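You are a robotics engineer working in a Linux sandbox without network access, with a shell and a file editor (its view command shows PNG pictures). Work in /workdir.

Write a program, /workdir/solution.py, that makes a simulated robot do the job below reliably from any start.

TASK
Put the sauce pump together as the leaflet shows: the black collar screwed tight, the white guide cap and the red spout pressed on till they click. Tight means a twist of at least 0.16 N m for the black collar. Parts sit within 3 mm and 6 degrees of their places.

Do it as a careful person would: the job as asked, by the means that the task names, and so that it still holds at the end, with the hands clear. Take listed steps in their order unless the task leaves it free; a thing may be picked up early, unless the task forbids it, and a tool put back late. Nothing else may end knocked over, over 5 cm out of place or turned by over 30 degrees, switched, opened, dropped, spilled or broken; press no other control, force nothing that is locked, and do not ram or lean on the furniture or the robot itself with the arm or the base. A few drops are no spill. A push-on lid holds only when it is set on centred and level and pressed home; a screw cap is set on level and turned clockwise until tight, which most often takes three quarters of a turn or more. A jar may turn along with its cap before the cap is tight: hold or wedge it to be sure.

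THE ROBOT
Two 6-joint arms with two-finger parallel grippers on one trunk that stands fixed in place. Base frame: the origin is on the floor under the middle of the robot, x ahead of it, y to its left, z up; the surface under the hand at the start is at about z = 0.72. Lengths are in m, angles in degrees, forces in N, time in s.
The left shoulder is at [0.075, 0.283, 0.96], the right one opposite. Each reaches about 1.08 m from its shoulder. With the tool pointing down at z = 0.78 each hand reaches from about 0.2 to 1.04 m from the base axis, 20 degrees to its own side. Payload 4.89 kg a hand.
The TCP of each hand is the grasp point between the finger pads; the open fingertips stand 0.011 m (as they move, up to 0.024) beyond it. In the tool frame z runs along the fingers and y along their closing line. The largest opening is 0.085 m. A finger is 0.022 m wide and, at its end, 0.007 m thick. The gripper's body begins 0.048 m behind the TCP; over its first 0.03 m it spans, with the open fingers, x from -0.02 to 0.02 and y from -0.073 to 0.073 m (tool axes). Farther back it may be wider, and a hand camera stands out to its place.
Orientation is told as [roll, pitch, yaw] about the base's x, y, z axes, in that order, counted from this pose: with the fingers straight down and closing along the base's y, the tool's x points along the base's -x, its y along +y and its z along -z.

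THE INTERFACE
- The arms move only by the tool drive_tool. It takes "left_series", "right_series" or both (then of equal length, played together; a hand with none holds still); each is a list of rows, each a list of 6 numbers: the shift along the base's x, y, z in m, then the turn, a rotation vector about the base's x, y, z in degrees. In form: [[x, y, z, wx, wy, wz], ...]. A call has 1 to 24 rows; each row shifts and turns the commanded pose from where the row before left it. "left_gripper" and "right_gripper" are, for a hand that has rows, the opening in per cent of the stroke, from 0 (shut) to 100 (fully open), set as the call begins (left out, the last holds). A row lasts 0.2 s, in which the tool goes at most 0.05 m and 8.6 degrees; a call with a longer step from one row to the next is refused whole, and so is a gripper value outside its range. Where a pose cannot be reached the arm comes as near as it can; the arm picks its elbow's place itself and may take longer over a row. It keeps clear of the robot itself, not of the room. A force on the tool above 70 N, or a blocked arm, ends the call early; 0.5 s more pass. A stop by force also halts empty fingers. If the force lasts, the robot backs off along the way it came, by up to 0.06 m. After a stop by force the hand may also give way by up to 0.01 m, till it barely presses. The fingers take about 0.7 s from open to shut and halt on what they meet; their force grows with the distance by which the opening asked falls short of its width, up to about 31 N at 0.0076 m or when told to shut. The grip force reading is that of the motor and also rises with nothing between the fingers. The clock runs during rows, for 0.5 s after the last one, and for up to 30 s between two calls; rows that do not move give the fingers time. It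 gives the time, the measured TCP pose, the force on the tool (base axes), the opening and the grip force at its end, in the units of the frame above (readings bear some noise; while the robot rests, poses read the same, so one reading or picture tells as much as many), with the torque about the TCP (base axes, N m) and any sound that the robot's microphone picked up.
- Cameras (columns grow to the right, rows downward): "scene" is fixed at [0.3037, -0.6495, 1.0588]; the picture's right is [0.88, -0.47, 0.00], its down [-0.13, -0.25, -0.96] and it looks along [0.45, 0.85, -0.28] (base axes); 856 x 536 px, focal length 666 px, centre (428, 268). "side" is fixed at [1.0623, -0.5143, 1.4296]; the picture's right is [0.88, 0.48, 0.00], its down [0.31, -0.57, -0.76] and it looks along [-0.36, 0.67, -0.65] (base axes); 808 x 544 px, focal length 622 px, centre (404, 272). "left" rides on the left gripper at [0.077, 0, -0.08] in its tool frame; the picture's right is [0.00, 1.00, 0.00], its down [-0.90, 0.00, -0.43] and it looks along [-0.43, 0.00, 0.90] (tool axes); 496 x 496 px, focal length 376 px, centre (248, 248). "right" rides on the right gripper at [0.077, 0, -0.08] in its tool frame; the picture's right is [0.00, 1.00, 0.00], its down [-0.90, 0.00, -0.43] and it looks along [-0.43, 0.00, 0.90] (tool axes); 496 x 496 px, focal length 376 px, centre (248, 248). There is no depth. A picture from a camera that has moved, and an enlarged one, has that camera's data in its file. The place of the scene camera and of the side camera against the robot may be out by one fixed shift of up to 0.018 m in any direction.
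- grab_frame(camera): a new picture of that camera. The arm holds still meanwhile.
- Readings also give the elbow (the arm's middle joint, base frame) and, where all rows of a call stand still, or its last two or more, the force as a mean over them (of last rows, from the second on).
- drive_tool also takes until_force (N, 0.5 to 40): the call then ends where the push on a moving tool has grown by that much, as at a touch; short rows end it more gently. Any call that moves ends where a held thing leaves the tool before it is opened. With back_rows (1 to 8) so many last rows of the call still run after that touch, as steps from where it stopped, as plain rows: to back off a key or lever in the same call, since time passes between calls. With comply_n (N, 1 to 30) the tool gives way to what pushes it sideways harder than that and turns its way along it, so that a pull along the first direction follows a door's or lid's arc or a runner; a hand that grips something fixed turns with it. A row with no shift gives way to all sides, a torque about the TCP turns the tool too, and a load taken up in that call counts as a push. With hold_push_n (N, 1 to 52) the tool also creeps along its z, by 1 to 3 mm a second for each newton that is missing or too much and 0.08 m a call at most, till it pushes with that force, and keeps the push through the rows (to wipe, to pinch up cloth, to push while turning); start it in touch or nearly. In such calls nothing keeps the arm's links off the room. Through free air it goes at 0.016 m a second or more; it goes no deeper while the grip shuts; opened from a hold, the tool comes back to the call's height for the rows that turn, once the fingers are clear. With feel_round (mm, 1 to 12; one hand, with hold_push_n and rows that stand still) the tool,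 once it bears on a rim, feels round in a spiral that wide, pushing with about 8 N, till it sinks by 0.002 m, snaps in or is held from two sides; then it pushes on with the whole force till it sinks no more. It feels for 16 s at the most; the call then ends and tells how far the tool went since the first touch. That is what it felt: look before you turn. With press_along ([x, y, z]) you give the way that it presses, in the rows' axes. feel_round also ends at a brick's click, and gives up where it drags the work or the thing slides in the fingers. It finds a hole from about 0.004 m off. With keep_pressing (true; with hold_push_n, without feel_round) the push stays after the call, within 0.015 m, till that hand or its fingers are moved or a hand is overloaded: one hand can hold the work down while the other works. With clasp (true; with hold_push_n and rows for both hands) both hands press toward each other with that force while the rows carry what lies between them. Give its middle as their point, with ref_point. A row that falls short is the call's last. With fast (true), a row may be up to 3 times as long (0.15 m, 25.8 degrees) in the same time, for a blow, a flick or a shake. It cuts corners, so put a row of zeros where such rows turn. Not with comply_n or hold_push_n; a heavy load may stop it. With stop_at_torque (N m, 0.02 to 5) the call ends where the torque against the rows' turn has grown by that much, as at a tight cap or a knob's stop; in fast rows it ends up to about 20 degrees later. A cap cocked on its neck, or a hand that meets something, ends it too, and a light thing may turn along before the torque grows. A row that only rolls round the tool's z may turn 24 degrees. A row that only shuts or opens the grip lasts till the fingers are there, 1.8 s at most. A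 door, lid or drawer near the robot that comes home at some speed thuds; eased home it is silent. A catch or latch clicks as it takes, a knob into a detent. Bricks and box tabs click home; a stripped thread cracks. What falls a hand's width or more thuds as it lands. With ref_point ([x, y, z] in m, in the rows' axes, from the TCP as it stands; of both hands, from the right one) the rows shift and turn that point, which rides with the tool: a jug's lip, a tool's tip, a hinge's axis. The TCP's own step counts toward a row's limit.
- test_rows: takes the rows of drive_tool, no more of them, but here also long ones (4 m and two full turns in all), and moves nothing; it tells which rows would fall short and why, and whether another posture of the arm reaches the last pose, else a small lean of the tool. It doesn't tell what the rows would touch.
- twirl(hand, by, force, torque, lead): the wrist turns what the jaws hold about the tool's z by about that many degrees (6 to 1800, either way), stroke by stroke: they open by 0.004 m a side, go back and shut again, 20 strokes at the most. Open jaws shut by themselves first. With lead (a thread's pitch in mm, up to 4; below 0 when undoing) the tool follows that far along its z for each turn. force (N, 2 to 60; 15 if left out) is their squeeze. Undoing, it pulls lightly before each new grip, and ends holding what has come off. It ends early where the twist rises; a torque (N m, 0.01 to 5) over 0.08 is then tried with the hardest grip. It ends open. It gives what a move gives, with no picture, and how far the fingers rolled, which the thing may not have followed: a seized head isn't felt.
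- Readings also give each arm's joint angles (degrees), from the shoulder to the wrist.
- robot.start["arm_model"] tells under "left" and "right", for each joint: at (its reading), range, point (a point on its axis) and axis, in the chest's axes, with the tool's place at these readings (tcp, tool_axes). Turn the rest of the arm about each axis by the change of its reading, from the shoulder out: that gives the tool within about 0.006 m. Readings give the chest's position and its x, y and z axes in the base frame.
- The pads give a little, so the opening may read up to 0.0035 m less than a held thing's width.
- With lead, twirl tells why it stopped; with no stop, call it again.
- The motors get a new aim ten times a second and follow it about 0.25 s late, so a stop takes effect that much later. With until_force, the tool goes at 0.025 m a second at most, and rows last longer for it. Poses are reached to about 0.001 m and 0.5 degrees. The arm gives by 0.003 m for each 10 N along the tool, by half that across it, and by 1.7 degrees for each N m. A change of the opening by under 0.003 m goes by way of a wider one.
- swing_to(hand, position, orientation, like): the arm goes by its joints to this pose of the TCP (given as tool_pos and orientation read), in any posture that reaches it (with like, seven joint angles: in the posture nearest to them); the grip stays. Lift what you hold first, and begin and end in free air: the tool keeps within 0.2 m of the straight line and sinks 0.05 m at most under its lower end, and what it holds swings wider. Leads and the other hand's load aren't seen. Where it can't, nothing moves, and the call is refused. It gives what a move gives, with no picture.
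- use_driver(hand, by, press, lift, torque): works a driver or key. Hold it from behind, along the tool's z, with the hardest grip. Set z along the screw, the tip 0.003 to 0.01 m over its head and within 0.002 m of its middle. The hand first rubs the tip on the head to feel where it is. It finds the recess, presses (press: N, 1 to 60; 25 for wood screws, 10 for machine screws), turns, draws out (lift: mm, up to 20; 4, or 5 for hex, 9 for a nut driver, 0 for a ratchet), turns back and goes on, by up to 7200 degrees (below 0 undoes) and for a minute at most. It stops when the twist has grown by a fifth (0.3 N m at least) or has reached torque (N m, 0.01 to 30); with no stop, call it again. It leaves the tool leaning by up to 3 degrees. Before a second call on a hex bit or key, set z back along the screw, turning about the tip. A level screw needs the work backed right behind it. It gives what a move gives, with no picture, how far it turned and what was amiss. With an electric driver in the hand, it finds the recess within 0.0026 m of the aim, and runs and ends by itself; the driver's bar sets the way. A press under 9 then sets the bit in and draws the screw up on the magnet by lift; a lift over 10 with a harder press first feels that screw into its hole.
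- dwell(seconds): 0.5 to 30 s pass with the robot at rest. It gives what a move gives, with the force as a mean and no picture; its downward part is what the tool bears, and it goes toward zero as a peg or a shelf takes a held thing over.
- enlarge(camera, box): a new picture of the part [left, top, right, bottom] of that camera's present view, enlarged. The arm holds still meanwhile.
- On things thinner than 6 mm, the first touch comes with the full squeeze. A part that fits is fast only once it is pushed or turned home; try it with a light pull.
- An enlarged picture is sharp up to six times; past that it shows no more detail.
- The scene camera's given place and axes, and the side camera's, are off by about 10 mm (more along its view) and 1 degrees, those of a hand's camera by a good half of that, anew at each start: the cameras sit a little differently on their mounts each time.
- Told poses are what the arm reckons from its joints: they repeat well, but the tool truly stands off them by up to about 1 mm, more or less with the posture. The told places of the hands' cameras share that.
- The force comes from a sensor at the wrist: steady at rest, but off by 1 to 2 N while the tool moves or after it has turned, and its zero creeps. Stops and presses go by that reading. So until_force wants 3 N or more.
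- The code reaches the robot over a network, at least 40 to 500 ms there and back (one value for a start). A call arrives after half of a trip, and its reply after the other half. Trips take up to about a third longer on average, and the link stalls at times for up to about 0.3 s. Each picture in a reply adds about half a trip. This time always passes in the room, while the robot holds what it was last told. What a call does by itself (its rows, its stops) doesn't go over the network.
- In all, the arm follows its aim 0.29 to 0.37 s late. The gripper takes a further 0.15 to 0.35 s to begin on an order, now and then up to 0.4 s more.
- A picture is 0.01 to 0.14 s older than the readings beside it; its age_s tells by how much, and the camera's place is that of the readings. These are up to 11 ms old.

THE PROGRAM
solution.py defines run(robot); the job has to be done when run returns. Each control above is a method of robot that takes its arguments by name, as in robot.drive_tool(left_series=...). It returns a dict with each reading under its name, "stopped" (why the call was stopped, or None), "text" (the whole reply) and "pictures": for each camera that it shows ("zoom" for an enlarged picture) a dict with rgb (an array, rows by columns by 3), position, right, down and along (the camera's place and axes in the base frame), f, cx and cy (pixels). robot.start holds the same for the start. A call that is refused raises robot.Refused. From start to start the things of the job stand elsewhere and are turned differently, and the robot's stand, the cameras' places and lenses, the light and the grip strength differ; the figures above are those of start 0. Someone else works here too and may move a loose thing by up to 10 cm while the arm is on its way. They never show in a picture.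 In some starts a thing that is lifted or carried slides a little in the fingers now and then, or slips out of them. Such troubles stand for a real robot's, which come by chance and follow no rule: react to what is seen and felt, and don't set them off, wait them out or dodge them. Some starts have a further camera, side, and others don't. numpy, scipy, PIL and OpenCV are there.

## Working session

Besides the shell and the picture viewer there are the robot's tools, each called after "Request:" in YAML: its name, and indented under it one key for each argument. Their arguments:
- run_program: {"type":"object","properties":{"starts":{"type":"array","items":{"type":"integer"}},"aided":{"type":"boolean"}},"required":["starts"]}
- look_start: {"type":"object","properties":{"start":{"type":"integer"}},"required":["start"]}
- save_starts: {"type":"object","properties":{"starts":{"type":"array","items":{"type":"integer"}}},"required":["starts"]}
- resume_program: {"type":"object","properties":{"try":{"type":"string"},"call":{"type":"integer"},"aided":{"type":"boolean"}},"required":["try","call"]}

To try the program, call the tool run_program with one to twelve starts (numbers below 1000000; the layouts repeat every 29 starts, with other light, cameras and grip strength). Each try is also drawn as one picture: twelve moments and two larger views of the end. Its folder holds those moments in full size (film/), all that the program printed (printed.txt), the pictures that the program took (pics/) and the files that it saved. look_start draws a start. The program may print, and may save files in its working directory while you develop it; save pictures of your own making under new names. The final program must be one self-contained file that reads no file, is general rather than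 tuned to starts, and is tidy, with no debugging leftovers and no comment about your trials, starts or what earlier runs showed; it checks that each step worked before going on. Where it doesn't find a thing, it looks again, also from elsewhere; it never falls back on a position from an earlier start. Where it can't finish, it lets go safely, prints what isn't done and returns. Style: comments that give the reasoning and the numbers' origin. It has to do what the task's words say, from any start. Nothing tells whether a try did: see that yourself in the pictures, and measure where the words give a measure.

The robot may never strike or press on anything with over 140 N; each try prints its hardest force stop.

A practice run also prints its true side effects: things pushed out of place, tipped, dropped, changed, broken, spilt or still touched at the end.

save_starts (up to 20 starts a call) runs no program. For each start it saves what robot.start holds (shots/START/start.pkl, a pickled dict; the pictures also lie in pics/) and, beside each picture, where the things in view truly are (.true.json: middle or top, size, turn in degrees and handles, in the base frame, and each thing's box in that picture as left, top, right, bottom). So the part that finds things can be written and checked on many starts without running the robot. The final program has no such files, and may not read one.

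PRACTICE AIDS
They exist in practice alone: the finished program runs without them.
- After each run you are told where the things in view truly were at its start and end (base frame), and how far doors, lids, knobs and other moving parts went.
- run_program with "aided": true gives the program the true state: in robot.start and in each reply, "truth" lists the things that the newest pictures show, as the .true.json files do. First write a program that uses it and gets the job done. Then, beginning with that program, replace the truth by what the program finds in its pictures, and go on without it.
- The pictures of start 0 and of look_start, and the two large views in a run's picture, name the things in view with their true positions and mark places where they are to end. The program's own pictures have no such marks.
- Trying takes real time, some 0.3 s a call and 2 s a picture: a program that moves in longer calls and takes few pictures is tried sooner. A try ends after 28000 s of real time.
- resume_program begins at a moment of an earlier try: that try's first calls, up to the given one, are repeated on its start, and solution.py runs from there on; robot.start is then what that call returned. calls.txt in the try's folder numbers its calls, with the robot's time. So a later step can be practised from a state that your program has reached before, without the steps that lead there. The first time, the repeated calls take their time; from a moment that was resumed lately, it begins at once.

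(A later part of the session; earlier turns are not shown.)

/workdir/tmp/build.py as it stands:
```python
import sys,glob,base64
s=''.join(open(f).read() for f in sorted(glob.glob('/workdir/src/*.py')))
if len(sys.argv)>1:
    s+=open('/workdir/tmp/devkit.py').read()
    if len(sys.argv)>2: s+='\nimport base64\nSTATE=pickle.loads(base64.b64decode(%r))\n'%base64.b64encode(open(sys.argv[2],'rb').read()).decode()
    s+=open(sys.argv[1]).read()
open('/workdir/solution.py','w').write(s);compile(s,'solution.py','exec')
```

```bash
cd /workdir; wc -l src/*.py tmp/devrun.py tmp/build.py tmp/tp.py; cat src/a_base.py src/b_solids.py
```

```text
  161 src/a_base.py
  118 src/b_solids.py
  206 src/c_views.py
  104 src/d_parts.py
  189 src/e_arm.py
  139 src/f_plan.py
  215 src/g_scene.py
  583 src/h_job.py
   71 tmp/devrun.py
    7 tmp/build.py
   55 tmp/tp.py
 1848 total
from typing import NamedTuple

import cv2
import numpy as np
from scipy import ndimage
from scipy.spatial.transform import Rotation

UP = np.array([0.0, 0.0, 1.0])
TOOL_DOWN = np.diag([-1.0, 1.0, -1.0])      # the tool's axes at orientation [0, 0, 0]


# ---------------------------------------------------------------- geometry

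def unit(v):
    v = np.asarray(v, float)
    return v / np.maximum(np.linalg.norm(v, axis=-1, keepdims=True), 1e-12)


def turn(axis, degrees):
    return Rotation.from_rotvec(unit(axis) * np.radians(degrees)).as_matrix()


def heading(degrees):
    return np.array([np.cos(np.radians(degrees)), np.sin(np.radians(degrees)), 0.0])


def bearing(v):
    return float(np.degrees(np.arctan2(v[1], v[0])))


def angle_between(a, b):
    return float(np.degrees(np.arccos(np.clip(unit(a) @ unit(b), -1, 1))))


def wrap(degrees, period=360.0):
    return (degrees + period / 2) % period - period / 2


def align(a, b):
    """The least rotation that takes direction a to direction b."""
    axis = np.cross(a, b)
    if np.linalg.norm(axis) < 1e-9:
        axis = np.cross(a, [1.0, 0.01, 0.0])
    return turn(axis, angle_between(a, b))


def frame(rotation=np.eye(3), origin=(0, 0, 0)):
    pose = np.eye(4)
    pose[:3, :3], pose[:3, 3] = rotation, origin
    return pose


def inverse(pose):
    return frame(pose[:3, :3].T, -pose[:3, :3].T @ pose[:3, 3])


def apply(pose, points):
    return np.asarray(points, float) @ pose[:3, :3].T + pose[:3, 3]


def shifted(pose, shift):
    return frame(pose[:3, :3], pose[:3, 3] + shift)


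def nudged(pose, step):
    """The pose shifted by step[:3] and turned by step[3:] (radians), both in its own axes."""
    return pose @ frame(Rotation.from_rotvec(step[3:]).as_matrix(), step[:3])


def difference(a, b):
    """The row (shift, rotation vector in degrees) that leads from pose a to pose b."""
    spin = Rotation.from_matrix(b[:3, :3] @ a[:3, :3].T).as_rotvec(degrees=True)
    return np.r_[b[:3, 3] - a[:3, 3], spin]


# ---------------------------------------------------------------- the arms

class Kinematics:
    """Forward and inverse kinematics of one arm, from robot.start["arm_model"]."""

    JOINTS = [0, 1, 3, 4, 5, 6]             # the third of the seven readings is a dummy

    def __init__(self, start, hand):
        model = start["arm_model"][hand]
        chest = frame(np.array(start["chest axes"]).T, start["chest position"])
        self.home = np.array(model["at"])[self.JOINTS]
        self.range = np.array(model["range"])[self.JOINTS]
        self.points = apply(chest, model["point"])[self.JOINTS]
        self.axes = unit(np.array(model["axis"]) @ chest[:3, :3].T)[self.JOINTS]
        self.tool = chest @ frame(Rotation.from_matrix(np.array(model["tool_axes"]).T).as_matrix(),
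                                  model["tcp"])
        p, a = self.points, self.axes
        self.base = p[0]
        wrist = p[5] + a[5] * ((p[4] - p[5]) @ a[5])        # where the last two axes cross
        self.hand_length = np.linalg.norm(wrist - self.tool[:3, 3])
        self.wrist_length = (wrist - p[4]) @ a[4]
        self.offset = (wrist - self.base) @ a[1]
        self.links = [self._in_plane(p[2] - p[1], a[1]), self._in_plane(p[3] - p[2], a[1])]

    @staticmethod
    def _in_plane(v, normal):
        return v - normal * (v @ normal)

    @staticmethod
    def _angle(a, b, axis):
        """Signed angles in degrees from a to b about axis (all broadcast)."""
        along = np.sum(a * axis, -1) * np.sum(b * axis, -1)
        return np.degrees(np.arctan2(np.sum(np.cross(a, b) * axis, -1), np.sum(a * b, -1) - along))

    def link_poses(self, q):
        """How each link has moved from the start, for joint sets q (n by 6): n by 6 by 4 by 4."""
        q = np.atleast_2d(q)
        moved, out = np.tile(np.eye(4), (len(q), 1, 1)), []
        for j in range(6):
            step = np.tile(np.eye(4), (len(q), 1, 1))
            step[:, :3, :3] = Rotation.from_rotvec(
                np.radians(q[:, j] - self.home[j])[:, None] * self.axes[j]).as_matrix()
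            step[:, :3, 3] = self.points[j] - step[:, :3, :3] @ self.points[j]
            moved = moved @ step
            out.append(moved)
        return np.stack(out, 1)

    def forward(self, q):
        return self.link_poses(q)[:, 5] @ self.tool

    def solve(self, poses):
        """Joints (n by 6, NaN where out of reach) for tool poses, in the start's kind of posture."""
        poses = np.asarray(poses).reshape(-1, 4, 4)
        a, z = self.axes, poses[:, :3, 2]
        wrist = poses[:, :3, 3] - self.hand_length * z
        reach = wrist - self.base
        with np.errstate(invalid="ignore"):
            azimuth = (np.arctan2(reach[:, 1], reach[:, 0])
                       - np.arcsin(self.offset / np.hypot(reach[:, 0], reach[:, 1])))
            out = np.stack([np.cos(azimuth), np.sin(azimuth), 0 * azimuth], 1)
            side = np.cross(UP, out)
            axis5 = unit(np.cross(z, side)) * np.sign(np.cross(self.tool[:3, 2], a[1]) @ a[4])
            span = wrist - self.wrist_length * axis5 - self.base
            r, h = np.sum(span * out, 1), span[:, 2]
            upper, fore = (np.linalg.norm(link) for link in self.links)
            bend = np.arccos((r * r + h * h - upper ** 2 - fore ** 2) / (2 * upper * fore))
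            lean = np.arctan2(r, h) - np.arctan2(fore * np.sin(bend), upper + fore * np.cos(bend))
        change = np.zeros((len(poses), 6))
        change[:, 0] = self._angle(a[1], side, a[0])
        change[:, 1] = np.degrees(lean) - self._angle(UP, self.links[0], a[1])
        change[:, 2] = np.degrees(bend) - self._angle(self.links[0], self.links[1], a[1])
        pitch = self._angle(UP, axis5, side) - self._angle(UP, a[4], a[1])
        change[:, 3] = (pitch - change[:, 1] - change[:, 2]) * np.sign(a[3] @ a[1])
        change[:, 4] = self._angle(side, z, axis5) - self._angle(a[1], self.tool[:3, 2], a[4])
        change[:, 5] = ((self._angle(axis5, poses[:, :3, 0], z) - self._angle(a[4], self.tool[:3, 0], self.tool[:3, 2]))
                        * np.sign(a[5] @ self.tool[:3, 2]))
        middle = self.range.mean(1)
        return middle + wrap(self.home + change - middle)

    def margin(self, q):
        """Degrees left to the nearest joint limit or singular posture; negative if there are none."""
        q = np.atleast_2d(q)
        room = np.minimum(q - self.range[:, 0], self.range[:, 1] - q).min(1)
        # The arm is singular with the elbow straight and with the fifth joint at 0 or 180 degrees.
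        room = np.minimum(room, np.minimum(q[:, 2] - 8, np.minimum(q[:, 4], 180 - q[:, 4]) - 15))
        return np.nan_to_num(room, nan=-1.0)


# ---------------------------------------------------------------- shapes

class Tube:
    """A tube or cylinder about the z axis of its own frame."""

    def __init__(self, radius, z0, z1, bore=0.0, at=np.eye(4)):
        self.radius, self.z0, self.z1, self.bore, self.at = radius, z0, z1, bore, at
        self.middle = apply(at, [0, 0, (z0 + z1) / 2])
        self.extent = np.hypot(radius, (z1 - z0) / 2)

    def distance(self, points):
        p = apply(inverse(self.at), points)
        r = np.hypot(p[..., 0], p[..., 1])
        across = np.maximum(r - self.radius, self.bore - r) if self.bore else r - self.radius
        along = np.maximum(self.z0 - p[..., 2], p[..., 2] - self.z1)
        return np.hypot(np.maximum(across, 0), np.maximum(along, 0)) + np.minimum(np.maximum(across, along), 0)

    def hides(self, points, eye, grow):
        p = apply(inverse(self.at), points)
        ray = apply(inverse(self.at), eye) - p + 1e-12
        t = np.sort([(self.z0 - grow - p[:, 2]) / ray[:, 2], (self.z1 + grow - p[:, 2]) / ray[:, 2]], 0)
        t0, t1 = np.maximum(t[0], 0), np.minimum(t[1], 1)
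        nearest = np.clip(-np.sum(p[:, :2] * ray[:, :2], 1) / np.sum(ray[:, :2] ** 2, 1), t0, t1)
        r0, r1, least = (np.linalg.norm(p[:, :2] + s[:, None] * ray[:, :2], axis=1) for s in (t0, t1, nearest))
        return (t0 < t1) & (least < self.radius + grow) & (np.maximum(r0, r1) > (self.bore - grow) * (self.bore > 0))

    def corners(self):
        return apply(self.at, np.vstack([circle(self.radius, z, 24)[0] for z in (self.z0, self.z1)]))


class Box:
    """A box between two corners in its own frame."""

    def __init__(self, low, high, at=np.eye(4)):
        self.half = np.abs(np.subtract(high, low)) / 2
        self.at = at @ frame(origin=np.add(low, high) / 2)
        self.middle, self.extent = self.at[:3, 3], np.linalg.norm(self.half)

    def distance(self, points):
        d = np.abs(apply(inverse(self.at), points)) - self.half
        return np.linalg.norm(np.maximum(d, 0), axis=-1) + np.minimum(d.max(-1), 0)

    def hides(self, points, eye, grow):
        p = apply(inverse(self.at), points)
        ray = apply(inverse(self.at), eye) - p + 1e-12
        t = np.sort([(-self.half - grow - p) / ray, (self.half + grow - p) / ray], 0)
        return np.maximum(t[0].max(1), 0) < np.minimum(t[1].min(1), 1)

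    def corners(self):
        return apply(self.at, (np.indices((2, 2, 2)).reshape(3, 8).T * 2 - 1) * self.half)


def circle(radius, z, count, centre=(0, 0)):
    """Points and tangents of a level circle."""
    a = (np.arange(count) + 0.5) * 2 * np.pi / count
    return (np.c_[centre[0] + radius * np.cos(a), centre[1] + radius * np.sin(a), np.full(count, z)],
            np.c_[-np.sin(a), np.cos(a), np.zeros(count)])


def segment(a, b, count):
    a, b = np.asarray(a, float), np.asarray(b, float)
    return a + np.outer((np.arange(count) + 0.5) / count, b - a), np.tile(unit(b - a), (count, 1))


def rectangle(x0, x1, y0, y1, z):
    corners = [(x0, y0, z), (x1, y0, z), (x1, y1, z), (x0, y1, z)]
    return list(zip(corners, corners[1:] + corners[:1]))


class Shape:
    """A rigid thing: solids that take up room, and the edges that a camera sees of it.

    circles are (radius, z) or (radius, z, centre); lines are (a, b); rods are (a, b, radius) and
    show as two outlines."""

    def __init__(self, solids, circles=(), lines=(), rods=()):
        self.solids, self.circles, self.lines, self.rods = solids, circles, lines, rods
        corners = np.vstack([s.corners() for s in solids])
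        self.corners = corners
        self.middle = (corners.min(0) + corners.max(0)) / 2
        self.extent = np.linalg.norm(corners - self.middle, axis=1).max()

    def distance(self, points):
        return np.min([s.distance(points) for s in self.solids], 0)

    def hides(self, points, eye, grow=0.0):
        return np.any([s.hides(points, eye, grow) for s in self.solids], 0)

    def edges(self, eye, pitch):
        """Points and tangents, about pitch apart, of the edges that can be seen from eye."""
        def count(length):
            return int(np.ceil(length / pitch))

        found = [circle(c[0], c[1], max(12, count(2 * np.pi * c[0])), *c[2:]) for c in self.circles]
        found += [segment(a, b, count(np.linalg.norm(np.subtract(a, b)))) for a, b in self.lines]
        for a, b, radius in self.rods:
            axis = unit(np.subtract(b, a))
            out = eye - a - axis * ((eye - a) @ axis)
            sine = radius / np.linalg.norm(out)
            for side in (-1, 1) if sine < 0.9 else ():
                shift = radius * (sine * unit(out) + side * np.sqrt(1 - sine ** 2) * np.cross(axis, unit(out)))
                found.append(segment(a + shift, b + shift, count(np.linalg.norm(np.subtract(a, b)))))
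        points, tangents = (np.vstack(part) for part in zip(*found))
        seen = ~self.hides(points, eye, -0.0003)
        return points[seen], tangents[seen]


class Ball(Shape):
    def __init__(self, radius):
        super().__init__([Tube(0.94 * radius, 0.06 * radius, 1.94 * radius)])
        self.radius = radius

    def edges(self, eye, pitch):
        points, tangents = circle(self.radius, 0, max(16, int(2 * np.pi * self.radius / pitch)))
        facing = align(UP, eye - self.middle).T
        return points @ facing + self.middle, tangents @ facing
```

```bash
cd /workdir; cat src/c_views.py src/d_parts.py
```

```text
# ---------------------------------------------------------------- pictures

# The hand cameras' nominal place in the tool frame: its columns are right, down and along.
MOUNT = frame(np.array([[0, 1, 0], [-0.9026, 0, -0.4305], [-0.4305, 0, 0.9026]]).T, [0.077, 0, -0.08])
PICTURE, FOCAL = 496, 376.0


def look_up(image, uv):
    """The image's values at pixel places uv (any shape by 2); zero outside of it."""
    flat = (uv.reshape(-1, 2) - 0.5).astype(np.float32)
    padded = np.resize(flat, (-(-len(flat) // 1024) or 1, 1024, 2))
    values = cv2.remap(image, padded, None, cv2.INTER_LINEAR)
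    return values.reshape(-1, *image.shape[2:])[:len(flat)].reshape(uv.shape[:-1] + image.shape[2:])


class Camera:
    """A hand camera with its tool at some pose, and what on the hand stands in its way."""

    def __init__(self, tool, mount, blockers, f=FOCAL, centre=(PICTURE / 2, PICTURE / 2), size=(PICTURE, PICTURE)):
        self.tool, self.pose = tool, tool @ mount
        self.eye = self.pose[:3, 3]
        self.f, self.centre, self.size = f, np.array(centre), np.array(size)
        self.blockers = [(shape, tool @ at) for shape, at in blockers]

    def project(self, points):
        p = apply(inverse(self.pose), points)
        return self.centre + self.f * p[..., :2] / np.maximum(p[..., 2:], 1e-3)

    def scale(self, point):
        """Pixels to the metre at this point."""
        return self.f / max((point - self.eye) @ self.pose[:3, 2], 0.02)

    def sees(self, points, others=(), border=3):
        """Which points lie in the picture and behind none of the others, (shape, pose) each."""
        uv = self.project(points)
        seen = np.all((uv > border) & (uv < self.size - border), -1)
        ways = unit(points - self.eye)
        for grow, things in ((0.002, self.blockers), (-0.0003, others)):
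            for shape, pose in things:
                middle = apply(pose, shape.middle) - self.eye
                near = seen & (middle @ middle - (ways @ middle) ** 2 < (shape.extent + 0.002) ** 2)
                if near.any():
                    back = inverse(pose)
                    seen[near] = ~shape.hides(apply(back, points[near]), apply(back, self.eye), grow)
        return seen

    def outline(self, shape, pose, pixels, others=()):
        """A shape's visible edge points, some pixels apart: in its frame, and their picture normals."""
        pitch = pixels / self.scale(apply(pose, shape.middle))
        points, tangents = shape.edges(apply(inverse(pose), self.eye), pitch)
        way = self.project(apply(pose, points + 1e-4 * tangents)) - self.project(apply(pose, points))
        seen = self.sees(apply(pose, points), others)
        return points[seen], unit(way[seen])[:, ::-1] * [1, -1]


class View(Camera):
    """One picture of a hand camera."""

    def __init__(self, picture, mount, blockers=()):
        axes = Rotation.from_matrix(np.array([picture[k] for k in ("right", "down", "along")]).T).as_matrix()
        self.rgb = picture["rgb"]
        super().__init__(frame(axes, picture["position"]) @ inverse(MOUNT), mount, blockers,
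                         picture["f"], (picture["cx"], picture["cy"]), self.rgb.shape[1::-1])
        self.smooth = cv2.GaussianBlur(self.rgb.astype(np.float32) + 25, (0, 0), 0.9)
        self._grain = {}

    def grain(self, blur):
        """How clearly, and which way, an edge runs at each pixel: cosine and sine of twice its angle."""
        blur = round(blur * 2) / 2
        if blur not in self._grain:
            dx, dy = (cv2.Sobel(np.log(self.smooth), -1, *d, scale=1 / 8) for d in ((1, 0), (0, 1)))
            xx, yy, xy = (dx * dx).sum(2), (dy * dy).sum(2), (dx * dy).sum(2)
            field = np.dstack([xx - yy, 2 * xy]) / (xx + yy + 0.04 ** 2)[..., None]
            self._grain[blur] = cv2.GaussianBlur(field, (0, 0), blur) if blur else field
        return self._grain[blur]

    def edge_match(self, uv, normals, blur=0.0):
        """From -1 to 1: how well the picture's edges at uv agree with these normals."""
        double = np.c_[normals[:, 0] ** 2 - normals[:, 1] ** 2, 2 * normals[:, 0] * normals[:, 1]]
        return np.sum(look_up(self.grain(blur), uv) * double, -1)

    def find_edges(self, uv, normals, reach):
        """For each point, the offset along its normal to the likeliest edge nearby, and its clearness."""
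        steps = np.arange(-int(reach) - 3, int(reach) + 4)
        along = uv[:, None, None] + steps[None, :, None, None] * normals[:, None, None]
        along = along + np.array([-1.5, 0, 1.5])[:, None] * (normals[:, ::-1] * [1, -1])[:, None, None]
        colours = look_up(self.smooth, np.clip(along, 0.5, self.size - 0.5)).mean(2)
        slope = np.linalg.norm(colours[:, 2:] - colours[:, :-2], axis=2)
        before, here, after = slope[:, :-2], slope[:, 1:-1], slope[:, 2:]
        # Contrast is taken in log brightness, which makes edges alike in light and in shade.
        contrast = np.linalg.norm(np.log(colours[:, 3:-1] / colours[:, 1:-3]), axis=2) / 2
        clear = contrast ** 2 / (contrast ** 2 + 0.04 ** 2) * ((here >= before) & (here > after))
        offset = steps[2:-2] + 0.5 * (before - after) / np.minimum(before - 2 * here + after, -1e-9)
        best = np.argmax(clear * contrast ** 0.3 * np.exp(-np.clip(offset / reach, -9, 9) ** 2), 1)
        rows = np.arange(len(uv))
        return np.clip(offset[rows, best], -reach - 2, reach + 2), clear[rows, best]


def fit_pose(shape, pose, views, freedom, reach, others=(), expected=None):
    """Moves a shape until its edges lie on those of the pictures.

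    freedom holds the standard deviations of the three shifts (m) and three turns (degrees) about
    the expected pose, in the shape's axes; reach is how far (m) edges are first sought.
    Returns the pose and the share of the shape's visible edges that the pictures bear out."""
    expected = pose if expected is None else expected
    stiffness = 1 / np.maximum(np.r_[freedom[:3], np.radians(freedom[3:])], 1e-7)
    share = 0.0
    for shrink in (1, 1, 0.7, 0.5, 0.35, 0.25, 0.15, 0.1):
        slopes, offsets, weights, widths = [], [], [], []
        for view in views:
            points, normals = view.outline(shape, pose, 4, others)
            if len(points) < 4:
                continue
            uv = view.project(apply(pose, points))
            pixels = max(reach * shrink * view.scale(apply(pose, shape.middle)), 1.8)
            offset, clear = view.find_edges(uv, normals, pixels)
            moved = [view.project(apply(nudged(pose, step), points)) for step in np.eye(6) * 1e-5]
            slopes.append(np.sum((np.array(moved) - uv) * normals, 2).T / 1e-5)
            offsets.append(offset)
            weights.append(clear)
            widths.append(np.full(len(uv), pixels / 2.5))
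        if not slopes:
            return pose, 0.0
        slope, offset, clear, width = (np.concatenate(x) for x in (slopes, offsets, weights, widths))
        gap = inverse(pose) @ expected
        pull = np.r_[gap[:3, 3], Rotation.from_matrix(gap[:3, :3]).as_rotvec()]
        step = np.zeros(6)
        for _ in range(4):
            # Neighbouring edge points err alike, so each counts as a measurement of only 3 pixels.
            weight = clear / (1 + ((offset - slope @ step) / width) ** 2) ** 2 / np.maximum(width, 3) ** 2
            step = np.linalg.solve(slope.T @ (slope * weight[:, None]) + np.diag(stiffness ** 2),
                                   slope.T @ (offset * weight) + stiffness ** 2 * pull)
        pose = nudged(pose, step)
        share = float(np.mean(clear * (np.abs(offset - slope @ step) < np.maximum(width * 1.5, 1.2))))
    return pose, share


def lattice(step, x, y, z=0.0):
    """Shifts on a grid of this step, out to x, y and z either way."""
    ticks = [np.arange(-int(half / step + 1e-6), int(half / step + 1e-6) + 1) * step for half in (x, y, z)]
    return np.stack(np.meshgrid(*ticks, indexing="ij"), -1).reshape(-1, 3)


def match_shifts(shape, pose, shifts, views, step, others=()):
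    """How well the shape's edges match the pictures at each shift of a grid with this step."""
    total, count = np.zeros(len(shifts)), 1e-9
    for view in views:
        scale = view.scale(apply(pose, shape.middle))
        points, normals = view.outline(shape, pose, max(4, scale * shape.extent / 12), others)
        if len(points):
            blur = 0.35 * step * scale
            uv = view.project(apply(pose, points)[None] + shifts[:, None])
            total += view.edge_match(uv, normals, blur).sum(1) * np.hypot(1, blur / 2)
            count += len(points)
    return total / count


def best_apart(scores, places, apart, count):
    """Indices of the best scores whose places lie apart from each other."""
    scores, chosen = np.array(scores, float), []
    while len(chosen) < count and np.isfinite(scores).any():
        chosen.append(int(np.argmax(scores)))
        scores[np.linalg.norm(places - places[chosen[-1]], axis=1) < apart] = -np.inf
    return chosen


def fit_widely(shape, pose, views, freedom, span, others, count=3):
    """fit_pose from the likeliest few of many starts, out to this span (m) and as far as the turns are free."""
    step = span / 5
    shifts = lattice(step, span, span, min(freedom[2], span) * 2 / 3)
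    angle = min(np.degrees(2.5 * step / shape.extent), 12)
    turns = [np.eye(3)] + [turn(axis, sign * angle) for axis, free in zip(np.eye(3), freedom[3:]) if free > angle / 3
                           for sign in (-1, 1)]
    starts = np.array([pose @ frame(rotation, shape.middle - rotation @ shape.middle) for rotation in turns])
    scores = np.concatenate([match_shifts(shape, start, shifts, views, step, others) for start in starts])
    starts = np.repeat(starts, len(shifts), 0)
    starts[:, :3, 3] += np.tile(shifts, (len(turns), 1))
    places = (starts[:, :3, :] @ np.c_[shape.middle + np.eye(3) * shape.extent, np.ones(3)].T).reshape(-1, 9)
    return [fit_pose(shape, starts[k], views, freedom, max(1.3 * step, 0.0012), others, pose)
            for k in best_apart(scores, places, 4 * step, count)]


def pad_edges():
    """The straight edges of the wide open finger pads, in the tool frame (measured on zoomed pictures)."""
    one = [((0.011, 0.0491, 0.005), (0.011, 0.0491, -0.025)), ((0.011, 0.0441, 0.005), (0.011, 0.0441, -0.025)),
           ((-0.011, 0.0426, 0.005), (-0.011, 0.0426, -0.025)), ((-0.005, 0.0426, 0.0113), (0.005, 0.0426, 0.0113)),
           ((0.0095, 0.0435, 0.00987), (0.0095, 0.048, 0.00987)), ((0.011, 0.0446, -0.02615), (0.011, 0.048, -0.02615))]
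    return Shape([Box((0, 0, 0), (1e-3, 1e-3, 1e-3))], lines=one + [np.multiply(line, (1, -1, 1)) for line in one])


def measure_mount(pictures):
    """Where a hand camera truly sits on its tool, from pictures of its open fingers, and how sure that is."""
    views = [View(picture, MOUNT) for picture in pictures]
    for view in views:
        view.pose, view.eye = MOUNT, MOUNT[:3, 3]
    pads, shifts, fits = pad_edges(), lattice(0.002, 0.022, 0.022, 0.022), []
    for k in best_apart(match_shifts(pads, np.eye(4), shifts, views, 0.002), shifts, 0.003, 12):
        near = shifts[k] + lattice(0.0005, 0.002, 0.002, 0.002)
        start = frame(origin=near[np.argmax(match_shifts(pads, np.eye(4), near, views, 0.0005))])
        fits.append(fit_pose(pads, start, views, [0.01] * 3 + [1] * 3, 0.001))
        if fits[-1][1] > 0.9:
            break
    pose, share = max(fits, key=lambda fit: fit[1])
    return inverse(pose) @ MOUNT, share


# ---------------------------------------------------------------- the things
# All sizes were measured on enlarged pictures. A thing's origin is the middle of its foot, z is up
# as it is fitted, and x points from the pot's axis to the cup's seat and along the spout.

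def washer(radius, height, hole, chamfer, depth):
    return Shape([Tube(radius, 0, height - depth, hole), Tube(radius, 0, height, chamfer)],
                 [(radius, height), (chamfer, height), (hole, height - depth), (radius, 0), (chamfer, 0)],
                 rods=[(UP * 0, UP * height, radius)])


def board(half_x, half_y, pegs):
    """A green board with pegs, (x, y, radius, bore, height) each."""
    return Shape([Box((-half_x, -half_y, 0), (half_x, half_y, 0.008))]
                 + [Tube(radius, 0, height, bore, frame(origin=(x, y, 0))) for x, y, radius, bore, height in pegs],
                 [(r, height, (x, y)) for x, y, radius, bore, height in pegs for r in (radius, bore) if r],
                 rectangle(-half_x, half_x, -half_y, half_y, 0.008))


def leaflet():
    """A sheet that leans back by 30 degrees on a stand; its origin is the middle of its front edge."""
    slope = frame(turn([1, 0, 0], 60))
    return Shape([Box((-0.2105, 0, -0.003), (0.2105, 0.305, 0), slope), Box((-0.2105, 0.01, 0), (0.2105, 0.193, 0.002)),
                  Box((-0.2105, 0.15, 0), (0.2105, 0.18, 0.24))],
                 lines=[apply(slope, line) for line in rectangle(-0.2105, 0.2105, 0.001, 0.305, 0)])


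TABLE = 0.72
PLATE = 0.008       # the thickness of the boards and of the pot's foot plate
SHAPES = {
    "leaflet": leaflet(),
    "parts board": board(0.1095, 0.1497, [(0.0656, -0.1065, 0.009, 0.006, 0.0123), (0, 0.1054, 0.0172, 0.0132, 0.018),
                                          (-0.065, 0.1053, 0.0083, 0, 0.028)]),
    "lid board": board(0.0997, 0.1497, [(0.0447, 0.0808, 0.0207, 0.0168, 0.0327)]),
    "pot": Shape([Box((-0.06, s * 0.057, 0), (0.06, s * 0.06, 0.105)) for s in (-1, 1)]
                 + [Box((s * 0.057, -0.06, 0), (s * 0.06, 0.06, 0.105)) for s in (-1, 1)]
                 + [Box((-0.068, -0.072, 0), (0.148, 0.072, 0.008)),
                    Tube(0.0303, 0, 0.013, 0.027, frame(origin=(0.109, 0, 0)))],
                 [(0.0303, 0.013, (0.109, 0)), (0.027, 0.013, (0.109, 0))],
                 rectangle(-0.06, 0.06, -0.06, 0.06, 0.105) + rectangle(-0.057, 0.057, -0.057, 0.057, 0.105)
                 + rectangle(-0.068, 0.148, -0.072, 0.072, 0.008)
                 + [((x, y, 0.01), (x, y, 0.105)) for x in (-0.06, 0.06) for y in (-0.06, 0.06)]),
    "lid": Shape([Box((-0.062, -0.062, 0.0086), (0.062, 0.062, 0.0106)), Box((-0.056, -0.056, 0), (0.056, 0.056, 0.009)),
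                  Tube(0.021, 0.01, 0.0267, 0.0166), Tube(0.021, 0.01, 0.029, 0.0178)],
                 [(0.021, 0.029), (0.0178, 0.029), (0.0166, 0.0267), (0.021, 0.0106)],
                 rectangle(-0.062, 0.062, -0.062, 0.062, 0.0106), [(UP * 0.0106, UP * 0.029, 0.021)]),
    "barrel": Shape([Tube(0.016, 0.0045, 0.125, 0.0129), Tube(0.016, 0.0045, 0.126, 0.0136), Tube(0.012, 0, 0.006),
                     Tube(0.0205, 0.102, 0.105, 0.015)],
                    [(0.016, 0.126), (0.0136, 0.126), (0.0129, 0.125), (0.0205, 0.105), (0.0205, 0.102),
                     (0.016, 0.0045), (0.016, 0.105)],
                    rods=[(UP * 0.0045, UP * 0.102, 0.016), (UP * 0.105, UP * 0.126, 0.016)]),
    "collar": Shape([Tube(0.0262, 0, 0.017, 0.0165), Tube(0.0262, 0, 0.018, 0.0175)],
                    [(0.0261, 0.018), (0.0175, 0.018), (0.0165, 0.017), (0.0264, 0.0005), (0.0175, 0)],
                    rods=[(UP * 0, UP * 0.018, 0.0264)]),
    "ball": Ball(0.008),
    "spring": Shape([Tube(0.0117, 0.0015, 0.0817, 0.0097), Tube(0.0108, 0, 0.002, 0.0106), Tube(0.0108, 0.08, 0.0835, 0.0106)],
                    [(0.0117, 0.0014), (0.0117, 0.0819), (0.0096, 0.0815)], rods=[(UP * 0.0014, UP * 0.0819, 0.0116)]),
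    "piston": Shape([Tube(0.0125, 0.002, 0.014), Tube(0.005, 0, 0.0705), Tube(0.0033, 0, 0.082)],
                    [(0.0125, 0.014), (0.0125, 0.002), (0.005, 0.014), (0.005, 0.0705), (0.0023, 0.083)],
                    rods=[(UP * 0.002, UP * 0.014, 0.0125), (UP * 0.014, UP * 0.0705, 0.005),
                          (UP * 0.0705, UP * 0.082, 0.0033)]),
    "cap": washer(0.0195, 0.013, 0.0054, 0.007, 0.0016),
    "ring": washer(0.012, 0.014, 0.0055, 0.0065, 0.001),
    "cup": Shape([Tube(0.0255, 0.0015, 0.03, 0.0224), Tube(0.024, 0, 0.003)],
                 [(0.02543, 0.03), (0.02234, 0.03), (0.0254, 0.0015), (0.0224, 0.003)],
                 rods=[(UP * 0.0015, UP * 0.03, 0.0255)]),
    "spout": Shape([Tube(0.019, 0, 0.0224), Tube(0.015, 0, 0.0266), Box((0.02, -0.0035, 0.012), (0.112, 0.0035, 0.0185)),
                    Tube(0.004, 0, 0.015, at=frame(origin=(0.112, 0, 0)))],
                   [(0.019, 0.0224), (0.019, 0), (0.015, 0.0266)],
                   rods=[(UP * 0, UP * 0.0224, 0.0189), (np.array([0.02, 0, 0.0155]), np.array([0.108, 0, 0.0147]), 0.0048)]),
}


class Step(NamedTuple):
    """How a part is held and where it goes. Heights are those of its foot over the pot's."""
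    width: float        # between the fingers
    grips: tuple        # heights on the part at which to grip it; only the first serves for fitting it
    period: int         # degrees after which it looks the same again, 0 if it is round
    lean: int           # how far the hand may lean against its axis while fitting it
    mate: str           # what it has to line up with
    entry: float        # where it first meets the pump
    home: float         # where it belongs
    drop: float = 0     # how far it has to fall there, because the fingers cannot follow it into the barrel
    across: float = 0   # how far from the pot's axis it belongs


ROD_TIP = 0.2
STEPS = {
    "lid": Step(0.042, (0.0226,), 90, 45, "pot", 0.105, 0.0964),
    "barrel": Step(0.032, (0.117, 0.07, 0.05), 0, 15, "lid", 0.1254, 0.0235),
    "collar": Step(0.053, (0.0095,), 0, 0, "barrel", 0.1495, 0.115),
    "ball": Step(0.016, (0.008,), 0, 30, "barrel", 0.1495, 0.03, drop=0.119),
    "spring": Step(0.0235, (0.065, 0.045), 0, 15, "barrel", 0.1495, 0.0315, drop=0.071),
    "piston": Step(0.010, (0.062, 0.035), 0, 15, "barrel", 0.1495, 0.1167),
    "cap": Step(0.039, (0.0075,), 0, 15, "barrel", ROD_TIP, 0.142),
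    "ring": Step(0.024, (0.0075,), 0, 15, "cap", ROD_TIP, 0.155),
    "cup": Step(0.051, (0.021,), 0, 45, "pot", 0.013, 0.01, across=0.109),
    "spout": Step(0.038, (0.012,), 360, 15, "cap", ROD_TIP, 0.1875),
}
CLICKING = ("cap", "spout")
THREAD_START, THREAD_PITCH = 0.1236, 3      # the collar's height when it is set on, and mm to the turn
THREAD_TURN = 1030                          # degrees from there until it is tight
TIGHT = 0.25                                # N m: half as much again as the 0.16 asked for
```

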